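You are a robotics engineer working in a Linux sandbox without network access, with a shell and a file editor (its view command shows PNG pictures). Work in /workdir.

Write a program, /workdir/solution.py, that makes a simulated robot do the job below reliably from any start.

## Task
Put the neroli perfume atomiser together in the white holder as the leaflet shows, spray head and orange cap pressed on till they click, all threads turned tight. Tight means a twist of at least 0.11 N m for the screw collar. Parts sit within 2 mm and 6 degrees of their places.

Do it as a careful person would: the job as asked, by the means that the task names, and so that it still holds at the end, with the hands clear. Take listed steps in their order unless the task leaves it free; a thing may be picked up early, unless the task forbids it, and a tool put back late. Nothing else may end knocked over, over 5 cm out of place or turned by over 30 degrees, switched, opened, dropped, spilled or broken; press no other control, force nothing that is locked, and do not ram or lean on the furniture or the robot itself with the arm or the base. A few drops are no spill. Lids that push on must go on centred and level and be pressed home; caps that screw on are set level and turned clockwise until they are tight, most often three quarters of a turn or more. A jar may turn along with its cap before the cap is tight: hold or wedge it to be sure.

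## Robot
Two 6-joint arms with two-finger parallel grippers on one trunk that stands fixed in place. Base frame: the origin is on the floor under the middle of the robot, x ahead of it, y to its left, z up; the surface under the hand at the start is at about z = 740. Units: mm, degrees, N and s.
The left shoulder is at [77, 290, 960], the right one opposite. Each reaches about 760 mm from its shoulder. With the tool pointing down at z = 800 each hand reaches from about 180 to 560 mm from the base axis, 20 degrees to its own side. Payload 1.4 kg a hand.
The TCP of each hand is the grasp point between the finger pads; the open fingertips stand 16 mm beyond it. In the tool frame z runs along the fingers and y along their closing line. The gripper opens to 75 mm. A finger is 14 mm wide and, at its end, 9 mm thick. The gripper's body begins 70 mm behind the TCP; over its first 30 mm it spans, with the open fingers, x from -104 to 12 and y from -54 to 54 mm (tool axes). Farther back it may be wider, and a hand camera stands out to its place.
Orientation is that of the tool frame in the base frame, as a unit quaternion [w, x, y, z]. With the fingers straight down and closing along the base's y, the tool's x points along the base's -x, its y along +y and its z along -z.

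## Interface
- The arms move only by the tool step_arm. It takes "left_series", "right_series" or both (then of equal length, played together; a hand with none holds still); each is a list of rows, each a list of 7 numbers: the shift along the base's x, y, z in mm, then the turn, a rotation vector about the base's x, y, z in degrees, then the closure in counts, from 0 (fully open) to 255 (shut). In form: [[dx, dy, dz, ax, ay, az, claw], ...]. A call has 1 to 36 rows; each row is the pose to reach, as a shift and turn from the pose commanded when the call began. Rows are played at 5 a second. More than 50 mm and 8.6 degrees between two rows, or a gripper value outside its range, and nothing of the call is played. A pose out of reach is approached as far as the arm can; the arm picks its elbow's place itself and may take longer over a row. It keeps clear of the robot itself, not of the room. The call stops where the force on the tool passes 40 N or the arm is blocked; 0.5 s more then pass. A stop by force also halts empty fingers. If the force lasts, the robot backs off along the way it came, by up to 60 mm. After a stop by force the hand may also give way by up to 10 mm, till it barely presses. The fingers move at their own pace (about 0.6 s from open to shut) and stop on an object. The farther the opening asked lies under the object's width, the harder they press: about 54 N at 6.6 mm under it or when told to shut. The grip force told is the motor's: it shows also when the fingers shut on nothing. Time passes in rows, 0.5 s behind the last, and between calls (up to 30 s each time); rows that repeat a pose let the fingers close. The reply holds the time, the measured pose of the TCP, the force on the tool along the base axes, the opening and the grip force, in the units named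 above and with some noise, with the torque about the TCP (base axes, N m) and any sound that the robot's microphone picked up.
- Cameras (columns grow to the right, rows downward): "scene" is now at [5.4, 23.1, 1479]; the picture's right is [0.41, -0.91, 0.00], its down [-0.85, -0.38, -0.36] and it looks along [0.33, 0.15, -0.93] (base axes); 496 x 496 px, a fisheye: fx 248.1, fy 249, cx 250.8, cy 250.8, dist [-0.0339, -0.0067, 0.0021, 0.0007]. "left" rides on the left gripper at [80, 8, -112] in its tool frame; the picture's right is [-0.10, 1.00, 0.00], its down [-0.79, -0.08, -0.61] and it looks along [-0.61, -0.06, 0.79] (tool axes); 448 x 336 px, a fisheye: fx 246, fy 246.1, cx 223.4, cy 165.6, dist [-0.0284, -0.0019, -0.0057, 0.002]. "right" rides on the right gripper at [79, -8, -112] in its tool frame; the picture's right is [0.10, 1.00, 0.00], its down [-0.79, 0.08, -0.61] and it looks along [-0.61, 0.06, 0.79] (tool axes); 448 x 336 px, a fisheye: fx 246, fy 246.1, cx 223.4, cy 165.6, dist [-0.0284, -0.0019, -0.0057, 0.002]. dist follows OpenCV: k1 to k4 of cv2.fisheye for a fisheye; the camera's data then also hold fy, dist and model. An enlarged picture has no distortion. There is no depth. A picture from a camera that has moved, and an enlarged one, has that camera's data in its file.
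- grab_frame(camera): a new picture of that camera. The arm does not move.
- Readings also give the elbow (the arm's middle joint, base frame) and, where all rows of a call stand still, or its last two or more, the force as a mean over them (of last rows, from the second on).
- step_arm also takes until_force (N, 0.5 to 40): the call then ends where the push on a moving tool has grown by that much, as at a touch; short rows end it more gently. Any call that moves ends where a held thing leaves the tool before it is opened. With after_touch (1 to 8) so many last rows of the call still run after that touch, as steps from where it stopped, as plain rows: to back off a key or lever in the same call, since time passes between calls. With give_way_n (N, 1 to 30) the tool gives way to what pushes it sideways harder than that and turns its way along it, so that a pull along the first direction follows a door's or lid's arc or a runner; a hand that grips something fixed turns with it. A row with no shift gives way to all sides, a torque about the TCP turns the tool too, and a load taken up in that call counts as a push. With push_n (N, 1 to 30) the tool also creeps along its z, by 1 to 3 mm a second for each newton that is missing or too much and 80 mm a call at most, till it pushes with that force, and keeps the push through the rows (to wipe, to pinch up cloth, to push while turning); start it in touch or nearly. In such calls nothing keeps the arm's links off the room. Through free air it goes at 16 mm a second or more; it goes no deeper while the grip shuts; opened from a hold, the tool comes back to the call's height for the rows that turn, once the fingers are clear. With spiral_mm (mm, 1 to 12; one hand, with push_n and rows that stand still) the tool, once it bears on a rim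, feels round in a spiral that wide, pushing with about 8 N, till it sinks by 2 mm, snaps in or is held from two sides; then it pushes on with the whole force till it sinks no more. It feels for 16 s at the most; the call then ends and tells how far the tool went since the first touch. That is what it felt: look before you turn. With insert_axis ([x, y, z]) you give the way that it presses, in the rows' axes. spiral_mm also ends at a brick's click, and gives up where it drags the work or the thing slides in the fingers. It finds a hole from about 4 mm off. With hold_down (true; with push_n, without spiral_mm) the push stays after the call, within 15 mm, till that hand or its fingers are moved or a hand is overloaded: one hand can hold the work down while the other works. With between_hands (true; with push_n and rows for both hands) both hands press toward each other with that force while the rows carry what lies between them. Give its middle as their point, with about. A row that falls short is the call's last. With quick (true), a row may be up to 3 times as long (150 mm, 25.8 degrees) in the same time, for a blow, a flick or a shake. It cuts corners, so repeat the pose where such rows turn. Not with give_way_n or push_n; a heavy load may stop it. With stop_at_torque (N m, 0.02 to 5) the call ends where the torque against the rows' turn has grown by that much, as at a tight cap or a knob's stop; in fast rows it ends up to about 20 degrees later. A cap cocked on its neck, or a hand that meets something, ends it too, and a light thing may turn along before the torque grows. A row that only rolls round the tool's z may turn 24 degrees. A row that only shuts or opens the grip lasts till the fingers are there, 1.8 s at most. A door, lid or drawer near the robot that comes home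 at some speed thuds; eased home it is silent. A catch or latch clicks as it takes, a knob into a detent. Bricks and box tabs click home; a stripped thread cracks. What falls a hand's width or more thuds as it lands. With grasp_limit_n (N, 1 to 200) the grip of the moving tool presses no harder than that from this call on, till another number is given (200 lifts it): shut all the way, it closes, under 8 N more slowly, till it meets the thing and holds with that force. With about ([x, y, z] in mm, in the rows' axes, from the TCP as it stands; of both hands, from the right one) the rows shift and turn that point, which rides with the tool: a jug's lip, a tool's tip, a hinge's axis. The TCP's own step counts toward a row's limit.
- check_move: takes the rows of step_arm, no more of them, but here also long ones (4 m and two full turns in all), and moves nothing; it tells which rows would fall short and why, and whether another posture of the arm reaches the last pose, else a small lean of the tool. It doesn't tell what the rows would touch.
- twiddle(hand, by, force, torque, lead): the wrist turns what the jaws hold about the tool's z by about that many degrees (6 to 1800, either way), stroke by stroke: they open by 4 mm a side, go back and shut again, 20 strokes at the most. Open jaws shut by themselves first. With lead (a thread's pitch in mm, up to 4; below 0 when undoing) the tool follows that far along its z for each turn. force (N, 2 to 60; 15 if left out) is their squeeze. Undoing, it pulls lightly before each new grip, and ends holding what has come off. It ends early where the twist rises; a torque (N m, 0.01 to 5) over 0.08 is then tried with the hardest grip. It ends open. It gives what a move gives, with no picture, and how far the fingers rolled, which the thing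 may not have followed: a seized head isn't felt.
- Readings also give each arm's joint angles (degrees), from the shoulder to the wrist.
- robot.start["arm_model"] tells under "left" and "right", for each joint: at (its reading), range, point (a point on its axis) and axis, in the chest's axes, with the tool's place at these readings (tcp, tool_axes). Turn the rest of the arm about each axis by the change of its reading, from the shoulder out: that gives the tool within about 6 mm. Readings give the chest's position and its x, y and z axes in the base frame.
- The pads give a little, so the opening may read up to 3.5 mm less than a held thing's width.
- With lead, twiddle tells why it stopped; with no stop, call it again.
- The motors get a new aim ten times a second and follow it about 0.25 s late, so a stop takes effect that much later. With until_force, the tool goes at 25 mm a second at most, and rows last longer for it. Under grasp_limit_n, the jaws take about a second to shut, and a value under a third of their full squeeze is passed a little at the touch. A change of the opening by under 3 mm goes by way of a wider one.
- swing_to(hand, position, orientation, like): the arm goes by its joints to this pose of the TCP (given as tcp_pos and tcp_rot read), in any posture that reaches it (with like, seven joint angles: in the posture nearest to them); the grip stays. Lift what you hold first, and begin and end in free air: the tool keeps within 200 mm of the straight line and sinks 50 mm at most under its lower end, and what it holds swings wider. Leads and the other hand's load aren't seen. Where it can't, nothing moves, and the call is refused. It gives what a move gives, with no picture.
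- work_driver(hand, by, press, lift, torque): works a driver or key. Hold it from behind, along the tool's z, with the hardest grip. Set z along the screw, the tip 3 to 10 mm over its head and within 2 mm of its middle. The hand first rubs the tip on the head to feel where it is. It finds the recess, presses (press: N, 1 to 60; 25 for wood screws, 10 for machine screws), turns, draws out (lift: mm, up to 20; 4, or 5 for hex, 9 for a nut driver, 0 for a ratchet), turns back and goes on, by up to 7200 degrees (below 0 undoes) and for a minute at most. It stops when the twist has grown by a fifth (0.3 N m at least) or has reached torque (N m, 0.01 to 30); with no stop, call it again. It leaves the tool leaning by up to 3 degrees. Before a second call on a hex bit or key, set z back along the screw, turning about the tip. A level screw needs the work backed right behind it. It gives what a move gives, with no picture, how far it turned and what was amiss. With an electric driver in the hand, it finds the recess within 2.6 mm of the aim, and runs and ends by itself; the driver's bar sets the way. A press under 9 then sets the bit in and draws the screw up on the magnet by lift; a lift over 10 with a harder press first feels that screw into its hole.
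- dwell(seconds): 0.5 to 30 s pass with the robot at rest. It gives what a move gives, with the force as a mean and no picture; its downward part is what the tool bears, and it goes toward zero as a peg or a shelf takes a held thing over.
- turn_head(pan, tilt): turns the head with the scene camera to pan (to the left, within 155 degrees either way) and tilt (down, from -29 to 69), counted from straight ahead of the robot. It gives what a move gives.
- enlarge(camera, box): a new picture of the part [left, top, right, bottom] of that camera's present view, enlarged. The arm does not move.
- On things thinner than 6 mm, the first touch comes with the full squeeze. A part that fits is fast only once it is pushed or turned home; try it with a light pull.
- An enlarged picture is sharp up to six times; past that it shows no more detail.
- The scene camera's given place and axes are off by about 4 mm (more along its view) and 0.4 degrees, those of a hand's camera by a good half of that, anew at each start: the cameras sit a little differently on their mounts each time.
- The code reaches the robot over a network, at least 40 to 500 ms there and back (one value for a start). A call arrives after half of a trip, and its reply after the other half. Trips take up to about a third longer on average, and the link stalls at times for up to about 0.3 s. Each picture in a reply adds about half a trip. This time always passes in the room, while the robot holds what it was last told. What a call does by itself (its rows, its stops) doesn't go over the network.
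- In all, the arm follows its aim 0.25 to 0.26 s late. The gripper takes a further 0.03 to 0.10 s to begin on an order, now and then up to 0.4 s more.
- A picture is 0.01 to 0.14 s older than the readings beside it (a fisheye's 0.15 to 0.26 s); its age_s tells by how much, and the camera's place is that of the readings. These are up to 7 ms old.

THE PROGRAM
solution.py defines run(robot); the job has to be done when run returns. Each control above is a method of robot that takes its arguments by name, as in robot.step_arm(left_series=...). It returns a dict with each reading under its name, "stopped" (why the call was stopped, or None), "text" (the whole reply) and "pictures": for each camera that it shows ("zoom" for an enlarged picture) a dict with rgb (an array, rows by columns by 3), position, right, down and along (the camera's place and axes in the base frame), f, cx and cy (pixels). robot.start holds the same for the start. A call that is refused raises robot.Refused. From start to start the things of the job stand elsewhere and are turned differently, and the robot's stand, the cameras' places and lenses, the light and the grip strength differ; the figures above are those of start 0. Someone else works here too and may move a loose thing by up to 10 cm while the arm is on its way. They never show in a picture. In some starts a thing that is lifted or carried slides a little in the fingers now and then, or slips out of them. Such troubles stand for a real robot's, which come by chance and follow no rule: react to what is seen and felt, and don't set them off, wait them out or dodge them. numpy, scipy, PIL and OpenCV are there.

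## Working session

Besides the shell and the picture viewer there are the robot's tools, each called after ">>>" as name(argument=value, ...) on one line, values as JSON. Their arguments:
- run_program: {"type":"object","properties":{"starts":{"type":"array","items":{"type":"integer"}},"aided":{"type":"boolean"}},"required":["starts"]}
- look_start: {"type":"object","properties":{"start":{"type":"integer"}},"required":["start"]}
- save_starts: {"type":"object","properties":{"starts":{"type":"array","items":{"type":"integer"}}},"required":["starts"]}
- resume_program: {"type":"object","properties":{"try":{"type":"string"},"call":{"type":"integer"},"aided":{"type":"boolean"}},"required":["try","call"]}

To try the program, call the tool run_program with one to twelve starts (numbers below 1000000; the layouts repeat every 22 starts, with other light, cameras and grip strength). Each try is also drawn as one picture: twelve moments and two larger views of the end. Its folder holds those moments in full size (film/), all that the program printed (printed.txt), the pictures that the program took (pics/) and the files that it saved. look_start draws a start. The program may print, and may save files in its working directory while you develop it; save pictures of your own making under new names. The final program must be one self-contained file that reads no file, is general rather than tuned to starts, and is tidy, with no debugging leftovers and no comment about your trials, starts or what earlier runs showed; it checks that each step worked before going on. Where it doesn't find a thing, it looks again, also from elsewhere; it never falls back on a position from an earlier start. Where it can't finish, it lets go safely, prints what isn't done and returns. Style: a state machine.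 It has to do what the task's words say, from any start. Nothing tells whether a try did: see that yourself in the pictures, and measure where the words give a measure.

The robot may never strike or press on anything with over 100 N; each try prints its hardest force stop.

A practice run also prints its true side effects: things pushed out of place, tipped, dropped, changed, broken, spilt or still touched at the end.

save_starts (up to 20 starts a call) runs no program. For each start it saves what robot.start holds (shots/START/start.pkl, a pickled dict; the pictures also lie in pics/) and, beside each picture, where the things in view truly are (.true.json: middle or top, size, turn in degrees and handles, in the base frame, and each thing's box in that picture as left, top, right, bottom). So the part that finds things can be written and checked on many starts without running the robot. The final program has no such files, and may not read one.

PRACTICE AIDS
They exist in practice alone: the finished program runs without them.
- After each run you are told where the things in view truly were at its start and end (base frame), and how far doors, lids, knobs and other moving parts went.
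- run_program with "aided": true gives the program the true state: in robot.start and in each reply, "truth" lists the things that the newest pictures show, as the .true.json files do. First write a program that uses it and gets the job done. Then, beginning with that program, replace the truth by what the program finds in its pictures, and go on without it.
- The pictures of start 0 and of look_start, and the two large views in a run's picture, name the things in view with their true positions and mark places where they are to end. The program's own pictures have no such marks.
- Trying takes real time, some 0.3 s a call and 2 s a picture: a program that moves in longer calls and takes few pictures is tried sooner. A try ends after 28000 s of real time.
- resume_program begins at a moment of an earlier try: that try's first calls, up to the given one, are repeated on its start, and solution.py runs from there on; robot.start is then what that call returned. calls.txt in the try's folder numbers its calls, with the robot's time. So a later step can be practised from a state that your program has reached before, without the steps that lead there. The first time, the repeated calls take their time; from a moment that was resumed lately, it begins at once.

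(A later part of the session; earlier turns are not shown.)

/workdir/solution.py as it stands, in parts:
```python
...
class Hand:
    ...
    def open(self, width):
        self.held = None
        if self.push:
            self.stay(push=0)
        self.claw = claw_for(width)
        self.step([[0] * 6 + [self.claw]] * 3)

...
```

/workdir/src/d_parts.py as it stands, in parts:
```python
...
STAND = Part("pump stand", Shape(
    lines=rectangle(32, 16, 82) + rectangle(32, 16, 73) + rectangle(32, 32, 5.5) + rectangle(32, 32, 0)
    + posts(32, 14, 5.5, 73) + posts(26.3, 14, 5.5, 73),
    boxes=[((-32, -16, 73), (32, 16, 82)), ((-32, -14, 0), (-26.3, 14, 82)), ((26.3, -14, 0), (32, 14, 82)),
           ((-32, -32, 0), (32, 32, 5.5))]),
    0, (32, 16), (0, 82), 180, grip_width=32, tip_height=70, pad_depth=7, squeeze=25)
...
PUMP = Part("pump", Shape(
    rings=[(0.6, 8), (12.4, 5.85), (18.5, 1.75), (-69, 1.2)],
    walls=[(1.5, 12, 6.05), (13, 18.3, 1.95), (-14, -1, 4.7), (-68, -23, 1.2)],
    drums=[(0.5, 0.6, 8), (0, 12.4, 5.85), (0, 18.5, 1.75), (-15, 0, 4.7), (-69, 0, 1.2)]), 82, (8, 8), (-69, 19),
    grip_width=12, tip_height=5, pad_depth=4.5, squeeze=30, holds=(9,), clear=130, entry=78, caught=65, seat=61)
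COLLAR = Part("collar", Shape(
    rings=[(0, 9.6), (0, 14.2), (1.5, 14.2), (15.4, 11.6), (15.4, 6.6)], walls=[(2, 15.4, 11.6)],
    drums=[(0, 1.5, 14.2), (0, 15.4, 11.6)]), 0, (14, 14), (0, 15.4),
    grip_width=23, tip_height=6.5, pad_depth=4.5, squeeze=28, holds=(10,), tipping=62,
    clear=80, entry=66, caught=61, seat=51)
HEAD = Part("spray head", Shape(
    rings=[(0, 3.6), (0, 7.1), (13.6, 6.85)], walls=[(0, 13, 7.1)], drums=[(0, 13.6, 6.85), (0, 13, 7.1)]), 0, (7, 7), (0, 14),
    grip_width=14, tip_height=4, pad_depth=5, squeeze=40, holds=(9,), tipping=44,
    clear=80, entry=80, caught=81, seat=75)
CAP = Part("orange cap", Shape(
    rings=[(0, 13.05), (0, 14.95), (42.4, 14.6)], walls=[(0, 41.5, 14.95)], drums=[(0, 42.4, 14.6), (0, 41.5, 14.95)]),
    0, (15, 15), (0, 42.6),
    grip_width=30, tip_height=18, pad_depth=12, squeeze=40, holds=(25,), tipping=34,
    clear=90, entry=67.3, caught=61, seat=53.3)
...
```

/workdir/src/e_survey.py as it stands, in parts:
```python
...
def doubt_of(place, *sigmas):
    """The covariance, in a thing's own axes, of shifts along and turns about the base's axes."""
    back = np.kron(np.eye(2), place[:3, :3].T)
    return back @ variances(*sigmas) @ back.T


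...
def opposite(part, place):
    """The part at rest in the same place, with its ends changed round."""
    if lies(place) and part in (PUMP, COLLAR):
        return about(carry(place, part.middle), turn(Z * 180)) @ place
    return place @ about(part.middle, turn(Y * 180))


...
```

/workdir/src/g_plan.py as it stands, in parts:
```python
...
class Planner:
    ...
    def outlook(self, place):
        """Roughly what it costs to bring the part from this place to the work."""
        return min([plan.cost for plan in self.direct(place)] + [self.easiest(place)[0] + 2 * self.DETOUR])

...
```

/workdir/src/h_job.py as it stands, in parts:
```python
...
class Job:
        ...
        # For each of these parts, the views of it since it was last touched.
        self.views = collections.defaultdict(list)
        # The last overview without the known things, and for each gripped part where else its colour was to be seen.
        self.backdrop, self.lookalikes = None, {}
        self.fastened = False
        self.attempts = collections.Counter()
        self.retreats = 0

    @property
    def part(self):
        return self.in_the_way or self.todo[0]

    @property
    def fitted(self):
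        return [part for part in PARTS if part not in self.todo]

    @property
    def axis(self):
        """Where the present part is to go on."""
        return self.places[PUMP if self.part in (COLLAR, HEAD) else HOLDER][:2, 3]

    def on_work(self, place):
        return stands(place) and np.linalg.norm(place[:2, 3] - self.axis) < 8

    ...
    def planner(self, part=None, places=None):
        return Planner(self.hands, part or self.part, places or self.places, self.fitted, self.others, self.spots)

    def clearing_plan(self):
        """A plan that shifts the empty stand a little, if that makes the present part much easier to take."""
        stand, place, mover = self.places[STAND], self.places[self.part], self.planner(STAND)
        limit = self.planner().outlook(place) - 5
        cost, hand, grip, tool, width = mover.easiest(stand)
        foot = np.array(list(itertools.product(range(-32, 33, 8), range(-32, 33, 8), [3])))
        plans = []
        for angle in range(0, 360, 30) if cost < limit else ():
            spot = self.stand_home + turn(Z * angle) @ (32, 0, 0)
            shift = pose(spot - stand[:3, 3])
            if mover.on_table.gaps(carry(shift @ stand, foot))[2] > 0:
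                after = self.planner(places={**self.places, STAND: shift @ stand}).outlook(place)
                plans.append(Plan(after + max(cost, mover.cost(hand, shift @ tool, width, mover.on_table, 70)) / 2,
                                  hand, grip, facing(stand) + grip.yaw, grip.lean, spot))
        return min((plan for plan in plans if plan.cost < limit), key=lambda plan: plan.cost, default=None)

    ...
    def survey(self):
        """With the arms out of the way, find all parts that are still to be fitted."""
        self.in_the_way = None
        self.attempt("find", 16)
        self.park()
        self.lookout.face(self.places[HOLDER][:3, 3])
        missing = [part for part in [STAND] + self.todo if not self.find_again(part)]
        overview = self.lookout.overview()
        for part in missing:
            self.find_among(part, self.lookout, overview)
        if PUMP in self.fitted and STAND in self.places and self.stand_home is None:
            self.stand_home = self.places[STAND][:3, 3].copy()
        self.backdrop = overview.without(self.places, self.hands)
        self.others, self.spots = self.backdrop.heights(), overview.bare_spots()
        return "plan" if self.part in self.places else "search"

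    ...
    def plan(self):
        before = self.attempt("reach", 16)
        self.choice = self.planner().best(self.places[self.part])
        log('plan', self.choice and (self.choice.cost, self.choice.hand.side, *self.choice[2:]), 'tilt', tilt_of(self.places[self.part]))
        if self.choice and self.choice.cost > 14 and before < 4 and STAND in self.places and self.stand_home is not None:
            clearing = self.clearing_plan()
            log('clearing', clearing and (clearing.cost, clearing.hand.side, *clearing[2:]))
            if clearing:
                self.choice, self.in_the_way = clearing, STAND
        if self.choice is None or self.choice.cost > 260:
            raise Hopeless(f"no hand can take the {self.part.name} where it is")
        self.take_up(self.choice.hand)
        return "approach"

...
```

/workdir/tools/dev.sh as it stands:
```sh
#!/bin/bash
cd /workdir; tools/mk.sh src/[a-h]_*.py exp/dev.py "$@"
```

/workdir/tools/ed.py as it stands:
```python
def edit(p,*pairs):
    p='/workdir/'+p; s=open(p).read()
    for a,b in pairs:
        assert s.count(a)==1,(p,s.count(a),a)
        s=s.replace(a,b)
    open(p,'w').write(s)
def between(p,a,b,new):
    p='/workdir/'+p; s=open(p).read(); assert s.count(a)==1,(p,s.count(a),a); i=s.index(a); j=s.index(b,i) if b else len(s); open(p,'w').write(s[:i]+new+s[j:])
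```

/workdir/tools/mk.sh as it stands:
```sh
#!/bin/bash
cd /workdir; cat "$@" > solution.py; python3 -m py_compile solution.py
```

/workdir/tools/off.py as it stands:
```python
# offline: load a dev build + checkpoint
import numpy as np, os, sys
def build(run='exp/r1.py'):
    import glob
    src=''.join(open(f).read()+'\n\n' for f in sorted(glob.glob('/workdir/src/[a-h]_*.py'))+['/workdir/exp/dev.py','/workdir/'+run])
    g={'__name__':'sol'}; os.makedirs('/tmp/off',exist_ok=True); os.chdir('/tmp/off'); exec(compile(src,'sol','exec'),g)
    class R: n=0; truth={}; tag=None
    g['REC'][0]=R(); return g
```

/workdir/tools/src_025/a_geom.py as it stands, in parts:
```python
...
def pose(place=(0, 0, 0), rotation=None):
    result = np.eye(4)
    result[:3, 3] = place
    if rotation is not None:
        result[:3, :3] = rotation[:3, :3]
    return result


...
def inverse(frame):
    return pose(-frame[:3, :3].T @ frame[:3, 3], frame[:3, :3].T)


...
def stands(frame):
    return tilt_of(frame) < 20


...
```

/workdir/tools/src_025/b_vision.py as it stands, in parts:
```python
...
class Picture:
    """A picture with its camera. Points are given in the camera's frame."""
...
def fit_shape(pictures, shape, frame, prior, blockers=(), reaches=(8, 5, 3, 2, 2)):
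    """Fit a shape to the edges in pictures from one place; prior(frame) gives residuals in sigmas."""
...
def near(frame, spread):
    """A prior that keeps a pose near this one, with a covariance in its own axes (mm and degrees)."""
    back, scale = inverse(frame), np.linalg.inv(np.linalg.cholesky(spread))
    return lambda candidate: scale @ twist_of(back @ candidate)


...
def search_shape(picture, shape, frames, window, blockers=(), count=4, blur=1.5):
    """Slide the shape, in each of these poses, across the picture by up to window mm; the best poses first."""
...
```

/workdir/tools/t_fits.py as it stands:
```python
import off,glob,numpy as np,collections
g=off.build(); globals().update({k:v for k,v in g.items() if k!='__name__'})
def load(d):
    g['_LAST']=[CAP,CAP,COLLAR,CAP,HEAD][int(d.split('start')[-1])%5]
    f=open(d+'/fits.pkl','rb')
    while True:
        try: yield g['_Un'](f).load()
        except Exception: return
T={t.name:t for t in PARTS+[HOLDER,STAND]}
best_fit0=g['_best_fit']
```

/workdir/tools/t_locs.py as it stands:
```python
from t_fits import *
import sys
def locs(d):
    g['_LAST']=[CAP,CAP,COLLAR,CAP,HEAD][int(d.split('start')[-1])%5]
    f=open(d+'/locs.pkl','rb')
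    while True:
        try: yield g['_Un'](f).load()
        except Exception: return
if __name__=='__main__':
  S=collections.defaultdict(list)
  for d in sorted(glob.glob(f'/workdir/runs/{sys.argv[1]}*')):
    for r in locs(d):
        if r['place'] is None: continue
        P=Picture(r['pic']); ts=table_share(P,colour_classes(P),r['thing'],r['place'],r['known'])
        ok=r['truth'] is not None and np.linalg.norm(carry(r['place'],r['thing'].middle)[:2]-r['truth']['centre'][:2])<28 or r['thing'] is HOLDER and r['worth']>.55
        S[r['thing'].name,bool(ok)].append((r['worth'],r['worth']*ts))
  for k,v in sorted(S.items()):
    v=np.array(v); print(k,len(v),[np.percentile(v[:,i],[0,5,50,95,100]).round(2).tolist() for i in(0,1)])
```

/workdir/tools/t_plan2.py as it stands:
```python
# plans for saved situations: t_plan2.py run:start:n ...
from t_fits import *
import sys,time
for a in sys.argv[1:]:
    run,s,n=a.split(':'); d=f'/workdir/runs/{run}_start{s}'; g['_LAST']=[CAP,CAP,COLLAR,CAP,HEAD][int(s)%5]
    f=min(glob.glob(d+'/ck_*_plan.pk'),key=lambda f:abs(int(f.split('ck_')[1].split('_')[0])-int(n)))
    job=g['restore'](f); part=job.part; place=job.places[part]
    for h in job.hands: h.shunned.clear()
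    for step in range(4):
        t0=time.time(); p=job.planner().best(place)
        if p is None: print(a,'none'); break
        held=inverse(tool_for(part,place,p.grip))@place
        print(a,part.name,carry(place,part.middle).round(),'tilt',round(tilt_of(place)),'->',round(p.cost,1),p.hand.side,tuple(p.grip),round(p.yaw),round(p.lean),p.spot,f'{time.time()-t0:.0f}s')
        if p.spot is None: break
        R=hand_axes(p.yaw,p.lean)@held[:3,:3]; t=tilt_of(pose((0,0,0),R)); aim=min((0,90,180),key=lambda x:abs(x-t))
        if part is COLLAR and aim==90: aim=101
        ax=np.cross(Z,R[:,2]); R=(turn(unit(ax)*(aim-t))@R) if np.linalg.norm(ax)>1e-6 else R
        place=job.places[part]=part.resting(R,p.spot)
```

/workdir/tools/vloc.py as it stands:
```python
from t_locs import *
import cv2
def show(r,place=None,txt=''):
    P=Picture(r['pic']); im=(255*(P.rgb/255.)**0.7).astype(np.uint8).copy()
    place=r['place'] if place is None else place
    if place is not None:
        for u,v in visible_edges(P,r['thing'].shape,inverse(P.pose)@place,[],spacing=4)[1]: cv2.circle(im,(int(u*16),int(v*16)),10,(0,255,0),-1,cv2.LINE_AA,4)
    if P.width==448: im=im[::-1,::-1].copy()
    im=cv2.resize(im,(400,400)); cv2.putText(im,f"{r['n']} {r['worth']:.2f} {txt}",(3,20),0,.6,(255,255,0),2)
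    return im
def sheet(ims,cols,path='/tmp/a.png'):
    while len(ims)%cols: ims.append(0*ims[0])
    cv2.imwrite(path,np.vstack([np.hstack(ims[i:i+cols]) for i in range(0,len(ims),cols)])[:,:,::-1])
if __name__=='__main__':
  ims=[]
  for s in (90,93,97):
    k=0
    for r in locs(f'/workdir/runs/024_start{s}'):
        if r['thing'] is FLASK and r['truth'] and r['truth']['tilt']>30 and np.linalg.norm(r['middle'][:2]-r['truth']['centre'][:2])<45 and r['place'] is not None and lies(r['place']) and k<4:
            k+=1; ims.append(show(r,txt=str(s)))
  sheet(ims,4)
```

View /tmp/a.png

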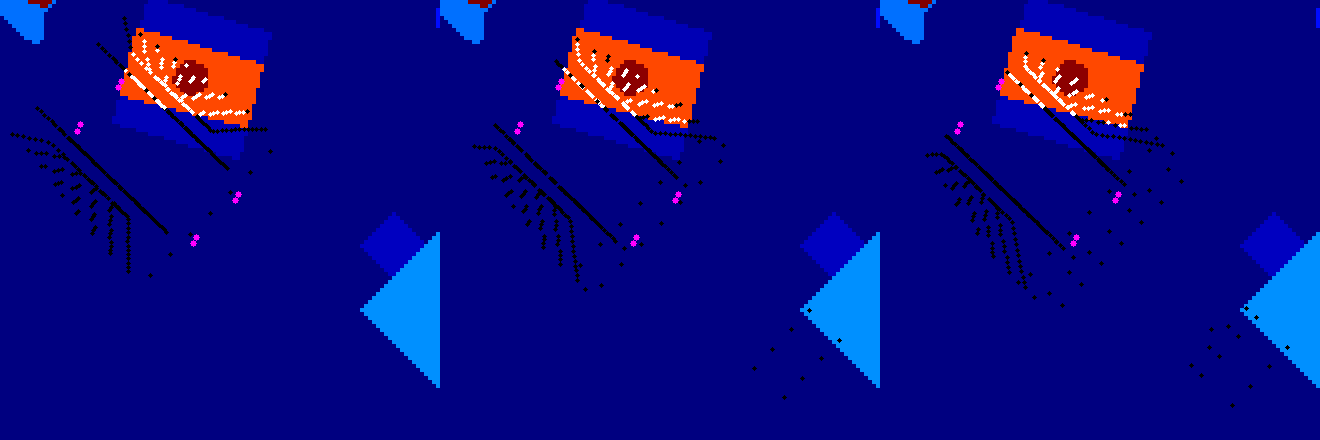

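```bash
cd /workdir; tools/py - <<'E'
from ed import *
between('src/h_job.py','    def clearing_plan(self):','        cost, hand, grip, tool, width = mover.easiest','''    def clearing_plan(self, gain):
        """A plan that shifts the stand a little, if that makes the present part easier to take by this much."""
        places = {thing: place for thing, place in self.places.items() if thing is not PUMP or not self.pump_in_stand}
        stand, place, mover = places[STAND], places[self.part], self.planner(STAND, places)
        limit = self.planner().outlook(place) - gain
''')
edit('src/h_job.py',
('self.planner(places={**self.places, STAND: shift @ stand})','self.planner(places={**places, STAND: shift @ stand})'),
('''    def on_work(self, place):''','''    @property
    def pump_in_stand(self):
        return PUMP in self.todo and PUMP in self.places and stands(self.places[PUMP])

    def on_work(self, place):'''),
('if PUMP in self.fitted and STAND in self.places and self.stand_home is None:','if STAND in self.places and self.stand_home is None:'),
('''        if self.choice and self.choice.cost > 14 and before < 4 and STAND in self.places and self.stand_home is not None:
            clearing = self.clearing_plan()
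''','''        gain = 40 if self.pump_in_stand else 5
        movable = STAND in self.places and self.stand_home is not None and not (self.part is PUMP and self.pump_in_stand)
        if self.choice and self.choice.cost > gain + 9 and before < 4 and movable:
            clearing = self.clearing_plan(gain)
'''),
('''                self.choice, self.in_the_way = clearing, STAND
''','''                self.choice, self.in_the_way = clearing, STAND
                if self.pump_in_stand:
                    del self.places[PUMP]
'''))
E
cat > /tmp/t.py <<'E'
from t_fits import *
d='/workdir/runs/025_start113'; g['_LAST']=CAP
f=min(glob.glob(d+'/ck_*_plan.pk'),key=lambda f:abs(int(f.split('ck_')[1].split('_')[0])-66))
job=g['restore'](f); job.stand_home=job.places[STAND][:3,3].copy(); print(job.clearing_plan(40))
E
tools/py /tmp/t.py; grep -n "locate(" tools/t_survey.py | head; tools/py tools/t_survey.py 2>&1 | tail -12
```

```text
Plan(cost=np.float64(17.238542173998653), hand=<sol.Hand object at 0x7f02f3f2b4d0>, grip=Grip(yaw=0, lean=40, shallow=False, hold=0), yaw=np.float64(74.27155561962495), lean=40, spot=array([ 557.6, -203. ,  740. ]))
Traceback (most recent call last):
  File "/workdir/tools/t_survey.py", line 21, in <module>
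    J.survey()
    ~~~~~~~~^^
  File "sol", line 1853, in survey
  File "sol", line 1801, in find_among
  File "sol", line 1771, in find
TypeError: Mock.close_up() takes 2 positional arguments but 3 were given
```

```bash
cd /workdir; sed -i 's/def close_up(s,p)/def close_up(s,p,r=0)/; s/def close_up(self,point)/def close_up(self,point,r=0)/' tools/t_survey.py; grep -n "close_up" tools/t_survey.py; tools/py tools/t_survey.py 2>&1 | tail -12 | cut -c1-200; tools/dev.sh exp/r4.py; rm -f runs/02[0-4]_*/fits.pkl
```

```text
Traceback (most recent call last):
  File "/workdir/tools/t_survey.py", line 21, in <module>
    J.survey()
    ~~~~~~~~^^
  File "sol", line 1853, in survey
  File "sol", line 1801, in find_among
  File "sol", line 1771, in find
TypeError: Mock.close_up() takes 2 positional arguments but 3 were given
```

```bash
cd /workdir; cat tools/t_survey.py | head -40; grep -rn "class Mock" tools/*.py
```

```text
import off,sys; from mock import *
import numpy as np, time
g=off.build(); globals().update({k:g[k] for k in 'FLASK PUMP COLLAR HEAD CAP STAND HOLDER'.split()})
N={g[k]:k for k in NAMES}
g['log']=lambda *a:None; g['locate_part']=g['_locate_part']
def job_for(M):
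    J=g['Job'].__new__(g['Job']); import collections
    J.hands=M.hands; J.lookout=M; J.todo=list(g['PARTS']); J.places={HOLDER:M.holder}; J.others=None; J.in_the_way=J.hand=J.stand_home=None
    J.fallen={}; J.misses=collections.defaultdict(list); J.lookalikes={}; J.attempts=collections.Counter(); M.face=lambda p:None
    return J
if __name__=='__main__':
  gain=eval(sys.argv[1]) if len(sys.argv)>1 else 1; fallen=len(sys.argv)>2
  lp=g['locate_part']
  for n in starts():
    M=Mock(g,n,gain); J=job_for(M); out=[]
    if fallen: J.fallen={p:M.holder[:3,3] for p in g['PARTS']}
    def spy(pic,part,mid,known,f,e=None):
        pl,w=lp(pic,part,mid,known,f,e); e=None if pl is None else np.linalg.norm((pl-M.true(N[part]))[:2,3])
        out.append(f'{N[part][:2]}:{w:.2f}'+('' if e is not None and e<16 and g['stands'](pl) else f'(X{e and round(e)},t{0 if pl is None else round(g["tilt_of"](pl))})')); return pl,w
    g['locate_part']=spy; t=time.time()
    J.survey()
    bad=[N[p] for p in N if p not in J.places or np.linalg.norm((J.places[p]-M.true(N[p]))[:2,3])>16 or not g['stands'](J.places[p])]
    print(n,' '.join(out),'BAD' if bad else '',bad or '',f'{time.time()-t:.0f}s',flush=True)
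tools/mock.py:7:class Mock:
```

```bash
cd /workdir; grep -n "close_up" tools/mock.py; sed -i -E 's/def close_up\(([a-z]+), ?([a-z]+)\)/def close_up(\1,\2,r=0)/' tools/mock.py; tools/py - <<'E'
from ed import *
edit('tools/t_survey.py',("pl,w=lp(pic,part,mid,known,f,e); e=","S=lp(pic,part,mid,known,f); pl,w=S[0][:2] if S else (None,0); e="),("); return pl,w","); return S"),("J.lookalikes={};","J.lookalikes={}; J.views=collections.defaultdict(list);"))
E
(tools/py tools/t_survey.py > /tmp/o1.txt 2>&1 & tools/py tools/t_survey.py 1 f > /tmp/o2.txt 2>&1; wait); cut -c1-160 /tmp/o1.txt /tmp/o2.txt
```

```text
18:    def close_up(s,point):
34 ST:0.91 FL:0.23(X340,t0) FL:0.68 PU:0.87 CO:0.85 HE:0.95 CA:0.92   8s
44 ST:0.95 FL:0.69 PU:0.87 CO:0.83 HE:0.95 CA:0.90   6s
46 ST:0.86 FL:0.67 PU:0.83 CO:0.88 HE:0.41(X273,t0) HE:0.94 CA:0.85   7s
47 ST:0.90 FL:0.71 PU:0.88 CO:0.86 HE:0.99 CA:0.94   7s
50 ST:0.92 FL:0.15(X232,t0) FL:0.82 PU:0.87 CO:0.91 HE:0.92 CA:0.93   8s
54 ST:0.92 FL:0.62 FL:0.23(X291,t0) FL:0.13(X400,t0) FL:0.04(X262,t0) PU:0.73 CO:0.11(X303,t0) CO:0.28(X301,t0) CO:0.25(X362,t0) CO:0.95 HE:0.23(X301,t0) HE:0.9
57 ST:0.88 FL:0.75 PU:0.93 CO:0.87 HE:0.28(X325,t0) HE:0.90 CA:0.93   8s
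58 ST:0.82 FL:0.27(X247,t0) FL:0.23(X222,t0) FL:0.72 PU:0.92 CO:0.80 HE:0.90 CA:0.95   9s
59 ST:0.90 FL:0.76 PU:0.84 CO:0.85 HE:0.95 CA:0.90   7s
60 ST:0.92 FL:0.21(X369,t0) FL:0.23(X277,t0) FL:0.60 FL:0.26(X90,t0) FL:0.03(X410,t0) PU:0.84 CO:0.87 HE:0.98 CA:0.59 CA:0.28(X355,t0)   9s
61 ST:0.96 FL:0.65 FL:0.22(X436,t0) FL:0.09(X101,t0) PU:0.83 CO:0.85 HE:0.97 CA:0.96   8s
63 ST:0.94 FL:0.73 PU:0.88 CO:0.80 HE:0.94(X16,t0) CA:0.93 BAD ['HEAD'] 6s
34 ST:0.91 FL:0.32(X288,t117) FL:0.29(X282,t114) FL:0.69 PU:0.87 CO:0.85 HE:0.95 CA:0.93   25s
44 ST:0.95 FL:0.69 PU:0.87 CO:0.83 HE:0.95 CA:0.89   12s
46 ST:0.86 FL:0.67 PU:0.83 CO:0.88 HE:0.61(X265,t88) HE:0.94 CA:0.82 BAD ['CAP'] 14s
47 ST:0.90 FL:0.72 PU:0.88 CO:0.86 HE:0.99 CA:0.94   12s
50 ST:0.92 FL:0.26(X206,t120) FL:0.82 PU:0.87 CO:0.91 HE:0.92 CA:0.94   16s
54 ST:0.92 FL:0.62 FL:0.35(X275,t91) FL:0.16(X369,t119) FL:0.04(X292,t73) PU:0.73 CO:0.15(X300,t180) CO:0.34(X296,t99) CO:0.38(X352,t99) CO:0.95 HE:0.44(X301,t8
57 ST:0.88 FL:0.76 PU:0.93 CO:0.87 HE:0.41(X325,t85) HE:0.90 CA:0.94   11s
58 ST:0.82 FL:0.27(X289,t90) FL:0.32(X193,t118) FL:0.72 PU:0.92 CO:0.80 HE:0.92(X9,t87) CA:0.95   18s
59 ST:0.90 FL:0.77 PU:0.84 CO:0.85 HE:0.95 CA:0.90   9s
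60 ST:0.92 FL:0.29(X327,t121) FL:0.57 FL:0.26(X90,t0) FL:0.04(X407,t0) FL:0.01(X230,t76) PU:0.84 CO:0.87 HE:0.98 CA:0.69(X15,t86) BAD ['CAP'] 31s
61 ST:0.96 FL:0.63 FL:0.36(X410,t90) FL:0.11(X67,t120) PU:0.83 CO:0.85 HE:0.97 CA:0.94   17s
63 ST:0.94 FL:0.74 PU:0.88 CO:0.80 HE:0.97(X22,t90) CA:0.94   9s
```

```bash
cd /workdir; cat > /tmp/t.py <<'E'
from vloc import *
R=collections.defaultdict(list); ims=[]
def ev(P,part,fr,bl=()):
    f=max((fit_shape([P],part.shape,x,near(fr,doubt_of(P.pose@fr,30,30,8,.4,.4,15)),bl,(4,3,2,2)) for x in search_shape(P,part.shape,[fr],12,bl,3)),key=lambda f:(f.support-.45)*f.count); return (f.support-.45)*f.count
for d in sorted(glob.glob('/workdir/runs/02[345]_*')):
  import os
  if not os.path.exists(d+'/locs.pkl'): continue
  seen=set()
  for r in locs(d):
    part,t=r['thing'],r['truth']
    if part in (CAP,HEAD,COLLAR) and t and t['tilt']==0 and r['place'] is not None and stands(r['place']) and np.linalg.norm(r['place'][:2,3]-t['centre'][:2])<20 and t['centre'][2]<770:
        P=Picture(r['pic'])
        if (part,P.width) in seen: continue
        seen.add((part,P.width)); to=inverse(P.pose)
        a,b=ev(P,part,to@r['place']),ev(P,part,to@opposite(part,r['place'])); R[part.name,P.width].append(a-b)
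        if a-b<0 and part is CAP: ims.append(show(dict(r,place=None),txt=f'{a:.0f} {b:.0f}')[130:270,130:270])
for k,v in R.items(): print(k,np.sort(np.round(v)).astype(int))
if ims: sheet([cv2.resize(i,(280,280)) for i in ims[:10]],5)
E
tools/py /tmp/t.py
```

```text
('collar', 496) [25 26 29 37 42 42 43 44 46 48 49 49 50 50 50 52 53 53 54 54 54 54 57 57 57 60 61 61 61 62 63 66]
('spray head', 496) [ 3  3  3  3  4  4  4  5  5  6  6  6  6  7  7  7  7  7  7  7  7  7  8  8  9  9 10 10 10 10 11 11]
('orange cap', 496) [-2  0  1  2  5 11 12 15 15 16 17 18 18 20 20 20 21 21 22 22 23 24 24 24 26 27 27 28 29 30 30 42]
('orange cap', 448) [ 4  7  9 25 47]
('collar', 448) [78 79 81 87]
('spray head', 448) [5]
```

```bash
cd /workdir; cat >> /tmp/t.py <<'E'
for r in locs('/workdir/runs/025_start110'):
    if r['thing'] is CAP and r['truth'] and r['truth']['tilt']==180 and r['place'] is not None and r['worth']>.5:
        P=Picture(r['pic']); to=inverse(P.pose); pl=r['place'] if stands(r['place']) else opposite(CAP,r['place']); print(r['n'],round(ev(P,CAP,to@pl)-ev(P,CAP,to@opposite(CAP,pl))),end='; ')
E
sed -i 's/part in (CAP,HEAD,COLLAR) and/part is CAP and/' /tmp/t.py; tools/py /tmp/t.py; sed -i 's/rings=\[(0, 13.05), /rings=[(0, 11.8), (0, 13.05), /' src/d_parts.py; echo; tools/py /tmp/t.py
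```

```text
('orange cap', 496) [-2  0  1  2  5 11 12 15 15 16 17 18 18 20 20 20 21 21 22 22 23 24 24 24 26 27 27 28 29 30 30 42]
('orange cap', 448) [ 4  7  9 25 47]
609 -6; 612 -70; 621 -36; 624 -70; 
('orange cap', 496) [ 8 11 12 17 20 21 23 25 26 27 28 29 29 29 29 30 30 31 31 32 32 32 33 35 35 35 36 36 41 41 50 50]
('orange cap', 448) [21 30 37 37 63]
609 0; 612 -104; 621 -22; 624 -101; 
```

```bash
cd /workdir; tools/dev.sh exp/r4.py; python3 -c "import ast;ast.parse(open('solution.py').read())"
```

```text
(no output)
```

>>> run_program(starts=[122,123,124,125,126,127,128,129,111,112], aided=true)

```text
start 122: the program ran to its end; ended at 603 s after 453 calls; force stops 0; side effects: none; picture: runs/026_start122/film.png
truly, at the start (base frame, mm): neroli flask middle [613.0, -7.0, 780.0], turned 94.0 degrees; spray pump middle [556.0, 160.0, 797.0], turned -93.0 degrees; screw collar middle [454.0, -183.0, 748.0], turned 135.0 degrees; perfume overcap middle [547.0, 91.0, 761.0], turned -71.0 degrees; red lipstick refill middle [436.0, 296.0, 779.0], turned -90.0 degrees; pink lipstick refill middle [484.0, 296.0, 779.0], turned -90.0 degrees; orange lipstick refill middle [436.0, 344.0, 779.0], turned -90.0 degrees; refill holder middle [460.0, 320.0, 754.0], turned -90.0 degrees; purple lipstick refill middle [484.0, 344.0, 779.0], turned -90.0 degrees; pump holder middle [556.0, 160.0, 781.0], turned -93.0 degrees; cream header sign middle [580.0, 290.0, 795.0], turned -90.0 degrees; slotted sign holder middle [580.0, 290.0, 749.0], turned -90.0 degrees
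truly, at the end (base frame, mm): neroli flask middle [470.0, 25.0, 788.0], turned 88.0 degrees; spray pump middle [471.0, 25.0, 804.0], turned -113.0 degrees; screw collar middle [470.0, 25.0, 826.0], turned -112.0 degrees; spray head middle [540.0, 39.0, 747.0], turned -53.0 degrees; perfume overcap middle [547.0, 91.0, 761.0], turned -71.0 degrees; orange lipstick refill middle [436.0, 344.0, 779.0], turned -90.0 degrees; red lipstick refill middle [436.0, 296.0, 779.0], turned -90.0 degrees; purple lipstick refill middle [484.0, 344.0, 779.0], turned -90.0 degrees; refill holder middle [460.0, 320.0, 754.0], turned -90.0 degrees; black tester stand middle [470.0, 640.0, 753.0], turned -90.0 degrees
DROP flask
112 carry the flask slipped in the fingers
DROP collar
305 carry the collar slipped in the fingers
Not done: still to be fitted are the spray head, the orange cap.

start 123: the program ran to its end; ended at 734 s after 425 calls; force stops 0; side effects: none; picture: runs/026_start123/film.png
truly, at the start (base frame, mm): neroli flask middle [323.0, -377.0, 780.0], turned 78.0 degrees; spray pump middle [572.0, -376.0, 797.0], turned -120.0 degrees; screw collar middle [483.0, -105.0, 748.0], turned 105.0 degrees; spray head middle [408.0, -234.0, 747.0], turned 54.0 degrees; perfume overcap middle [506.0, -499.0, 761.0], turned 157.0 degrees; pump holder middle [572.0, -376.0, 781.0], turned -120.0 degrees; red lipstick refill middle [659.0, -99.0, 779.0], turned -135.0 degrees
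truly, at the end (base frame, mm): neroli flask middle [491.0, -315.0, 788.0], turned 44.0 degrees; spray pump middle [569.0, -212.0, 745.0], turned 133.0 degrees; screw collar middle [483.0, -105.0, 748.0], turned 105.0 degrees; spray head middle [352.0, -194.0, 747.0], turned 53.0 degrees; perfume overcap middle [506.0, -499.0, 761.0], turned 157.0 degrees; supply carton middle [269.0, -813.0, 785.0], turned -131.0 degrees
DROP flask
55 carry the flask slipped in the fingers
DROP pump
210 carry the pump slipped in the fingers
232 approach the right hand met something on its way
265 grasp the fingers met something beside the pump
292 approach the right hand met something on its way
319 approach the right hand met something on its way
345 approach the right hand met something on its way
370 approach the right hand met something on its way
408 set_down the pump slipped in the fingers
425 plan no hand can take the pump where it is
Not done: still to be fitted are the pump, the collar, the spray head, the orange cap.

start 124: the program ran to its end; ended at 1215 s after 734 calls; force stops 0; side effects: none; picture: runs/026_start124/film.png
truly, at the start (base frame, mm): neroli flask middle [471.0, -157.0, 780.0], turned 43.0 degrees; spray pump middle [527.0, -194.0, 797.0], turned -131.0 degrees; screw collar middle [404.0, -412.0, 748.0], turned 46.0 degrees; spray head middle [496.0, -317.0, 747.0], turned 75.0 degrees; perfume overcap middle [551.0, -290.0, 761.0], turned 103.0 degrees; pump holder middle [527.0, -194.0, 781.0], turned -131.0 degrees; leaflet middle [667.0, -452.0, 873.0], turned -134.0 degrees
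truly, at the end (base frame, mm): neroli flask middle [456.0, -279.0, 788.0], turned 43.0 degrees; spray pump middle [456.0, -279.0, 804.0], turned -143.0 degrees; screw collar middle [456.0, -279.0, 826.0], turned 72.0 degrees; spray head middle [502.0, -299.0, 747.0], turned 151.0 degrees; perfume overcap middle [553.0, -289.0, 761.0], turned 103.0 degrees; supply carton middle [233.0, -778.0, 785.0], turned -131.0 degrees
DROP flask
54 carry the flask slipped in the fingers
DROP spray head
329 carry the spray head slipped in the fingers
364 grasp the fingers met something beside the spray head
386 approach what was taken for the spray head is something else
474 grasp the fingers met something beside the spray head
496 approach what was taken for the spray head is something else
540 grasp the fingers met something beside the spray head
574 grasp the fingers met something beside the spray head
598 approach what was taken for the spray head is something else
630 grasp the fingers met something beside the spray head
652 approach what was taken for the spray head is something else
729 plan 16 tries to reach the spray head failed
Not done: still to be fitted are the spray head, the orange cap.

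start 125: the program ran to its end; ended at 1157 s after 774 calls; force stops 0; side effects: none; picture: runs/026_start125/film.png
truly, at the start (base frame, mm): neroli flask middle [570.0, 7.0, 780.0], turned 35.0 degrees; spray pump middle [513.0, 84.0, 797.0], turned -98.0 degrees; screw collar middle [449.0, -155.0, 748.0], turned -73.0 degrees; spray head middle [546.0, -220.0, 747.0], turned 30.0 degrees; perfume overcap middle [605.0, -64.0, 761.0], turned -16.0 degrees; orange lipstick refill middle [436.0, 294.0, 779.0], turned -90.0 degrees; red lipstick refill middle [436.0, 246.0, 779.0], turned -90.0 degrees; purple lipstick refill middle [484.0, 294.0, 779.0], turned -90.0 degrees; refill holder middle [460.0, 270.0, 754.0], turned -90.0 degrees; black tester stand middle [470.0, 590.0, 753.0], turned -90.0 degrees; pink lipstick refill middle [484.0, 246.0, 779.0], turned -90.0 degrees; pump holder middle [513.0, 84.0, 781.0], turned -98.0 degrees; cream header sign middle [580.0, 240.0, 795.0], turned -90.0 degrees; slotted sign holder middle [580.0, 240.0, 749.0], turned -90.0 degrees
truly, at the end (base frame, mm): neroli flask middle [470.0, -25.0, 788.0], turned -90.0 degrees; spray pump middle [470.0, -25.0, 804.0], turned -81.0 degrees; screw collar middle [470.0, -25.0, 826.0], turned -62.0 degrees; spray head middle [470.0, -25.0, 849.0], turned 55.0 degrees; perfume overcap middle [470.0, -25.0, 842.0], turned -8.0 degrees; orange lipstick refill middle [436.0, 294.0, 779.0], turned -90.0 degrees; red lipstick refill middle [436.0, 246.0, 779.0], turned -90.0 degrees; refill holder middle [460.0, 270.0, 754.0], turned -90.0 degrees; black tester stand middle [470.0, 590.0, 753.0], turned -90.0 degrees
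DROP flask
54 carry the flask slipped in the fingers
143 grasp the fingers met something beside the flask
187 grasp the fingers met something beside the flask
DROP orange cap
605 carry the orange cap slipped in the fingers
Done: the atomiser is put together.

start 126: the program ran to its end; ended at 937 s after 442 calls; force stops 0; side effects: none; picture: runs/026_start126/film.png
truly, at the start (base frame, mm): neroli flask middle [425.0, -421.0, 780.0], turned 61.0 degrees; spray pump middle [477.0, -225.0, 797.0], turned -148.0 degrees; screw collar middle [279.0, -409.0, 748.0], turned -52.0 degrees; spray head middle [459.0, -369.0, 747.0], turned 54.0 degrees; perfume overcap middle [411.0, -333.0, 761.0], turned -172.0 degrees; pump holder middle [477.0, -225.0, 781.0], turned -148.0 degrees; red lipstick refill middle [553.0, -64.0, 779.0], turned -135.0 degrees; orange lipstick refill middle [587.0, -30.0, 779.0], turned -135.0 degrees; pink lipstick refill middle [587.0, -98.0, 779.0], turned -135.0 degrees; refill holder middle [587.0, -64.0, 754.0], turned -135.0 degrees; purple lipstick refill middle [621.0, -64.0, 779.0], turned -135.0 degrees; cream header sign middle [651.0, -170.0, 795.0], turned -135.0 degrees
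truly, at the end (base frame, mm): neroli flask middle [437.0, -356.0, 755.0], turned -30.0 degrees; spray pump middle [476.0, -225.0, 797.0], turned -163.0 degrees; screw collar middle [279.0, -409.0, 748.0], turned -52.0 degrees; spray head middle [505.0, -412.0, 747.0], turned -27.0 degrees; perfume overcap middle [405.0, -335.0, 761.0], turned 175.0 degrees; supply carton middle [163.0, -778.0, 785.0], turned -131.0 degrees
DROP flask
52 carry the flask slipped in the fingers
77 approach the right hand met something on its way
108 grasp the fingers met something beside the flask
142 grasp the fingers met something beside the flask
171 approach the right hand met something on its way
198 approach the right hand met something on its way
224 approach the right hand met something on its way
250 approach the right hand met something on its way
277 approach the right hand met something on its way
304 approach the right hand met something on its way
331 approach the right hand met something on its way
357 approach the right hand met something on its way
383 approach the right hand met something on its way
409 approach the right hand met something on its way
436 approach the right hand met something on its way
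436 regain 14 tries to recover the flask failed
Not done: still to be fitted are the flask, the pump, the collar, the spray head, the orange cap.

start 127: the program ran to its end; ended at 774 s after 559 calls; force stops 0; side effects: none; picture: runs/026_start127/film.png
truly, at the start (base frame, mm): neroli flask middle [484.0, -99.0, 780.0], turned -37.0 degrees; screw collar middle [472.0, 58.0, 748.0], turned 37.0 degrees; perfume overcap middle [590.0, -52.0, 761.0], turned -128.0 degrees; orange lipstick refill middle [486.0, 344.0, 779.0], turned -90.0 degrees; red lipstick refill middle [486.0, 296.0, 779.0], turned -90.0 degrees; purple lipstick refill middle [534.0, 344.0, 779.0], turned -90.0 degrees; refill holder middle [510.0, 320.0, 754.0], turned -90.0 degrees; black tester stand middle [520.0, 640.0, 753.0], turned -90.0 degrees; pink lipstick refill middle [534.0, 296.0, 779.0], turned -90.0 degrees
truly, at the end (base frame, mm): neroli flask middle [520.0, 25.0, 788.0], turned 89.0 degrees; spray pump middle [520.0, 24.0, 804.0], turned -102.0 degrees; screw collar middle [520.0, 25.0, 826.0], turned -78.0 degrees; spray head middle [574.0, 242.0, 747.0], turned 109.0 degrees; perfume overcap middle [611.0, -36.0, 761.0], turned -148.0 degrees; orange lipstick refill middle [486.0, 344.0, 779.0], turned -90.0 degrees; refill holder middle [510.0, 320.0, 754.0], turned -90.0 degrees; purple lipstick refill middle [534.0, 344.0, 779.0], turned -90.0 degrees
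DROP flask
53 carry the flask slipped in the fingers
DROP collar
327 carry the collar slipped in the fingers
Not done: still to be fitted are the spray head, the orange cap.

start 128: the program ran to its end; ended at 1414 s after 1013 calls; force stops 1, the hardest at 40 N; side effects: none; picture: runs/026_start128/film.png
truly, at the start (base frame, mm): neroli flask middle [526.0, 20.0, 780.0], turned -88.0 degrees; spray pump middle [582.0, 103.0, 797.0], turned -79.0 degrees; screw collar middle [447.0, -110.0, 748.0], turned 172.0 degrees; spray head middle [445.0, -67.0, 747.0], turned 32.0 degrees; perfume overcap middle [487.0, -164.0, 761.0], turned 37.0 degrees; red lipstick refill middle [436.0, 296.0, 779.0], turned -90.0 degrees; pink lipstick refill middle [484.0, 296.0, 779.0], turned -90.0 degrees; pump holder middle [582.0, 103.0, 781.0], turned -79.0 degrees; orange lipstick refill middle [436.0, 344.0, 779.0], turned -90.0 degrees; refill holder middle [460.0, 320.0, 754.0], turned -90.0 degrees; purple lipstick refill middle [484.0, 344.0, 779.0], turned -90.0 degrees; cream header sign middle [580.0, 290.0, 795.0], turned -90.0 degrees; slotted sign holder middle [580.0, 290.0, 749.0], turned -90.0 degrees
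truly, at the end (base frame, mm): neroli flask middle [470.0, 25.0, 788.0], turned 90.0 degrees; spray pump middle [470.0, 26.0, 804.0], turned 118.0 degrees; screw collar middle [470.0, 25.0, 826.0], turned -165.0 degrees; spray head middle [470.0, 26.0, 849.0], turned 32.0 degrees; perfume overcap middle [470.0, 25.0, 842.0], turned 1.0 degrees; orange lipstick refill middle [436.0, 344.0, 779.0], turned -90.0 degrees; red lipstick refill middle [436.0, 296.0, 779.0], turned -90.0 degrees; purple lipstick refill middle [484.0, 344.0, 779.0], turned -90.0 degrees; refill holder middle [460.0, 320.0, 754.0], turned -90.0 degrees; pink lipstick refill middle [484.0, 296.0, 779.0], turned -90.0 degrees; black tester stand middle [470.0, 640.0, 753.0], turned -90.0 degrees; cream header sign middle [585.0, 290.0, 795.0], turned -90.0 degrees
DROP flask
53 carry the flask slipped in the fingers
DROP pump
275 carry the pump slipped in the fingers
347 grasp the fingers met something beside the pump
376 grasp the fingers met something beside the pump
DROP orange cap
712 carry the orange cap slipped in the fingers
730 approach what was taken for the orange cap is something else
744 approach what was taken for the orange cap is something else
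Done: the atomiser is put together.

start 129: the program ran to its end; ended at 1008 s after 697 calls; force stops 0; side effects: none; picture: runs/026_start129/film.png
truly, at the start (base frame, mm): neroli flask middle [401.0, -182.0, 780.0], turned 12.0 degrees; spray pump middle [592.0, -372.0, 797.0], turned -152.0 degrees; screw collar middle [389.0, -512.0, 748.0], turned 1.0 degrees; perfume overcap middle [400.0, -422.0, 761.0], turned -59.0 degrees; pump holder middle [592.0, -372.0, 781.0], turned -152.0 degrees; red lipstick refill middle [659.0, -99.0, 779.0], turned -135.0 degrees
truly, at the end (base frame, mm): neroli flask middle [491.0, -315.0, 788.0], turned -136.0 degrees; spray pump middle [491.0, -315.0, 804.0], turned -143.0 degrees; screw collar middle [491.0, -315.0, 826.0], turned 36.0 degrees; spray head middle [491.0, -315.0, 849.0], turned 138.0 degrees; perfume overcap middle [400.0, -422.0, 761.0], turned -59.0 degrees; supply carton middle [269.0, -813.0, 785.0], turned -131.0 degrees
DROP flask
48 carry the flask slipped in the fingers
93 set_down the flask slipped in the fingers
127 approach the flask isn't where it was seen
460 set_down the spray head slipped in the fingers
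462 regain the right hand met something on its way
500 grasp the fingers met something beside the spray head
DROP spray head
595 carry the spray head slipped in the fingers
Not done: still to be fitted are the orange cap.

start 111: the program ran to its end; ended at 1014 s after 756 calls; force stops 0; side effects: none; picture: runs/026_start111/film.png
truly, at the start (base frame, mm): neroli flask middle [421.0, 184.0, 780.0], turned 72.0 degrees; screw collar middle [306.0, -123.0, 748.0], turned -130.0 degrees; spray head middle [391.0, 36.0, 747.0], turned -145.0 degrees; perfume overcap middle [553.0, -36.0, 761.0], turned 123.0 degrees; red lipstick refill middle [436.0, 296.0, 779.0], turned -90.0 degrees; pink lipstick refill middle [484.0, 296.0, 779.0], turned -90.0 degrees; orange lipstick refill middle [436.0, 344.0, 779.0], turned -90.0 degrees; refill holder middle [460.0, 320.0, 754.0], turned -90.0 degrees; pump holder middle [563.0, 44.0, 781.0], turned -65.0 degrees; purple lipstick refill middle [484.0, 344.0, 779.0], turned -90.0 degrees; cream header sign middle [580.0, 290.0, 795.0], turned -90.0 degrees; slotted sign holder middle [580.0, 290.0, 749.0], turned -90.0 degrees
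truly, at the end (base frame, mm): neroli flask middle [470.0, 25.0, 788.0], turned 90.0 degrees; screw collar middle [470.0, 25.0, 826.0], turned -108.0 degrees; spray head middle [469.0, 26.0, 849.0], turned -127.0 degrees; perfume overcap middle [470.0, 25.0, 842.0], turned 34.0 degrees; orange lipstick refill middle [436.0, 344.0, 779.0], turned -90.0 degrees; refill holder middle [460.0, 320.0, 754.0], turned -90.0 degrees; black tester stand middle [470.0, 640.0, 753.0], turned -90.0 degrees; cream header sign middle [580.0, 290.0, 795.0], turned -90.0 degrees
DROP flask
51 carry the flask slipped in the fingers
366 approach the spray head isn't where it was seen
DROP spray head
404 carry the spray head slipped in the fingers
DROP orange cap
581 carry the orange cap slipped in the fingers
Done: the atomiser is put together.

start 112: the program ran to its end; ended at 996 s after 574 calls; force stops 0; side effects: none; picture: runs/026_start112/film.png
truly, at the start (base frame, mm): neroli flask middle [508.0, -250.0, 780.0], turned 170.0 degrees; screw collar middle [691.0, -45.0, 748.0], turned -154.0 degrees; spray head middle [429.0, -113.0, 747.0], turned 67.0 degrees; perfume overcap middle [393.0, -193.0, 761.0], turned -158.0 degrees; red lipstick refill middle [486.0, 146.0, 779.0], turned -90.0 degrees; orange lipstick refill middle [486.0, 194.0, 779.0], turned -90.0 degrees; pink lipstick refill middle [534.0, 146.0, 779.0], turned -90.0 degrees; refill holder middle [510.0, 170.0, 754.0], turned -90.0 degrees; purple lipstick refill middle [534.0, 194.0, 779.0], turned -90.0 degrees; pump holder middle [604.0, -110.0, 781.0], turned -77.0 degrees; cream header sign middle [630.0, 140.0, 795.0], turned -90.0 degrees; slotted sign holder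 middle [630.0, 140.0, 749.0], turned -90.0 degrees
truly, at the end (base frame, mm): neroli flask middle [520.0, -125.0, 788.0], turned -92.0 degrees; spray pump middle [520.0, -125.0, 804.0], turned -77.0 degrees; screw collar middle [520.0, -125.0, 826.0], turned -179.0 degrees; spray head middle [429.0, -113.0, 747.0], turned 67.0 degrees; perfume overcap middle [393.0, -193.0, 761.0], turned -158.0 degrees; black tester stand middle [520.0, 490.0, 753.0], turned -90.0 degrees; orange lipstick refill middle [486.0, 194.0, 779.0], turned -90.0 degrees
DROP flask
53 carry the flask slipped in the fingers
77 approach the flask isn't where it was seen
DROP collar
459 carry the collar slipped in the fingers
Not done: still to be fitted are the spray head, the orange cap.
```

```bash
cd /workdir
tools/py tools/nar.py 026_start126 50 200 | cut -c1-150; grep -B7 "met something on its way" runs/026_start126/log.txt | sed -n '1,8p;28,36p' | cut -c1-200
```

```text
regain@52 survey@55 | 67 loc (([439.6 -350.2 756]) 58 91) 0.59 ([437 -356 755] -30 90)
. | 68 likeliest of 3 in 1 views (([439.4 -350.3 756.1]) 58 91)
   69 likeliest of 9 in 1 views (([507.2 -407.7 747.3]) -120 87)
plan@69 | plan (163.3 'right' G(0 -33 hold=24) 24 50 ([420. -140])) tilt 91
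approach@70 | 73 loc (([436.6 -354.1 756.3]) 59 92) 0.73 ([437 -356 755] -30 90)
   73 likeliest of 2 in 2 views (([436.6 -354.1 756.3]) 59 92)
   TROUBLE the right hand met something on its way
regain@77 survey@82 | 87 loc (([439.4 -350.3 755.8]) 58 91) 0.63 ([437 -356 755] -30 90)
   87 likeliest of 2 in 2 views (([439.3 -350.3 755.9]) 58 91)
   90 likeliest of 9 in 1 views (([507.2 -407.5 747.4]) -121 87)
plan@95 | plan (167.2 'right' G(0 8 hold=42) 68.4 8.8 ([300. -220])) tilt 90.8
approach@96 | 99 loc (([438.9 -352  756.1]) 59 91) 0.60 ([437 -356 755] -30 90)
   99 likeliest of 4 in 3 views (([438.9 -352  756.3]) 59 92)
grasp@106 | TROUBLE the fingers met something beside the flask
regain@108 survey@114 | 119 loc (([439.4 -350.3 755.9]) 58 91) 0.63 ([437 -356 755] -30 90)
   119 likeliest of 2 in 1 views (([439.3 -350.3 756]) 58 91)
   122 likeliest of 9 in 1 views (([507.1 -407.4 747.4]) -121 87)
plan@127 | plan (169 'right' G(0 40 hold=42) 73.2 34 ([340. -180])) tilt 90.9
approach@128 | 131 loc (([438.3 -349.5 756]) 59 91) 0.70 ([437 -356 755] -30 90)
   131 likeliest of 3 in 2 views (([438.3 -349.5 756]) 59 91)
grasp@140 | TROUBLE the fingers met something beside the flask
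regain@142 survey@149 | 154 loc (([439.3 -350.3 755.9]) 58 91) 0.63 ([437 -356 755] -30 90)
   154 likeliest of 2 in 1 views (([439.2 -350.3 756.1]) 58 91)
   157 likeliest of 9 in 1 views (([507.2 -407.4 747.4]) -121 87)
plan@162 | plan (169.2 'right' G(0 -33 hold=24) 24 50 ([420. -140])) tilt 90.9
approach@163 | 166 loc (([437.5 -353.8 756.3]) 59 92) 0.74 ([437 -356 755] -30 90)
   166 likeliest of 2 in 2 views (([437.5 -353.8 756.4]) 59 92)
   TROUBLE the right hand met something on its way
regain@171 survey@176 | 181 loc (([439.4 -350.2 755.9]) 59 91) 0.62 ([437 -356 755] -30 90)
   181 likeliest of 2 in 2 views (([439.1 -350.2 756.1]) 58 91)
   184 likeliest of 9 in 1 views (([507.1 -407.5 747.4]) -121 87)
plan@189 | plan (172.6 'right' G(0 -33 sh hold=56) 24 50 ([420. -140])) tilt 91
approach@190 | 193 loc (([437.2 -353.9 755.8]) 59 91) 0.60 ([437 -356 755] -30 90)
   193 likeliest of 4 in 2 views (([436.9 -353.5 757.9]) 59 94)
   TROUBLE the right hand met something on its way
 regain@198
  72 r 2x[11.2 26.5 -8.3 -1.8  0.6  7.1  0. ]  -> [ 445.5 -292.7  893.6] F[ 2.   1.1 -0.1] T[-0.02, 0.01, -0.03] w75.0 g0.0
  73 locate flask at [ 439.4 -350.3] -> (array([ 436.6, -354.1,  756.3]), 59, 92) 0.73 ([437.0, -356.0, 755.0], -30.0, 90)
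  73 likeliest of 2 in 2 views (array([ 436.6, -354.1,  756.3]), 59, 92)
  74 fit flask s=0.77 n=322 d=[-0.4 -2.1 -0.8  0.2  0.  -0. ] sig=[8.5 4.1 8.5 4.  8.  4.1] f=754 dist=290
  75 r 3x[ 0.   0.   0.   0.   0.   0.  57.8]  -> [ 446.  -292.8  893.3] F[-0.5 -0.7  0. ] T[0.0, -0.02, -0.01] w58.1 g0.0
  76 r 4x[-23.  -81.2 -14.7   1.7  12.6   0.7  57.8]  -> [ 425.5 -372.2  880.1] F[-1.3  0.8  0. ] T[0.02, -0.03, 0.0] w58.1 g0.1
  77 r 4x[ -1.7   0.4 -85.7   0.2   0.    0.   57.8]  -> [ 423.1 -372.3  808.3] F[ 0.2 -0.5  8.1] T[1.06, -0.38, -0.04] w58.1 g0.0
TROUBLE the right hand met something on its way
  219 locate flask at [ 439.3 -350.3] -> (array([ 437.1, -354.3,  756.2]), 59, 91) 0.69 ([437.0, -356.0, 755.0], -30.0, 90)
  219 likeliest of 2 in 2 views (array([ 437.1, -354.4,  756.3]), 59, 92)
  220 fit flask s=0.76 n=338 d=[-0.1 -0.3 -0.1  0.   0.   0. ] sig=[8.3 3.3 8.3 4.  8.  4.1] f=719 dist=294
  221 r 3x[ 0.   0.   0.   0.   0.   0.  57.8]  -> [ 447.3 -277.   890. ] F[-0.5  0.2 -0.4] T[0.02, 0.01, -0.02] w58.0 g0.1
  222 r 3x[ -5.4 -70.1  -9.5   0.3   5.8   0.6  57.8]  -> [ 440.7 -345.   874.4] F[-1.7  0.8  0.2] T[-0.05, -0.03, -0.01] w58.0 g0.1
  223 r 2x[ -0.4   0.1 -21.1   0.9   6.3   0.   57.8]  -> [ 441.9 -345.1  858.6] F[-2.1 -0.6  0.4] T[-0.03, -0.05, 0.03] w58.0 g0.1
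  224 r 3x[ -1.1   0.4 -64.5  -0.1   0.1   0.2  57.8]  -> [ 445.1 -346.2  830.8] F[ 1.   0.5 14.8] T[1.43, -0.21, -0.15] w57.8 g0.1
TROUBLE the right hand met something on its way
--
```

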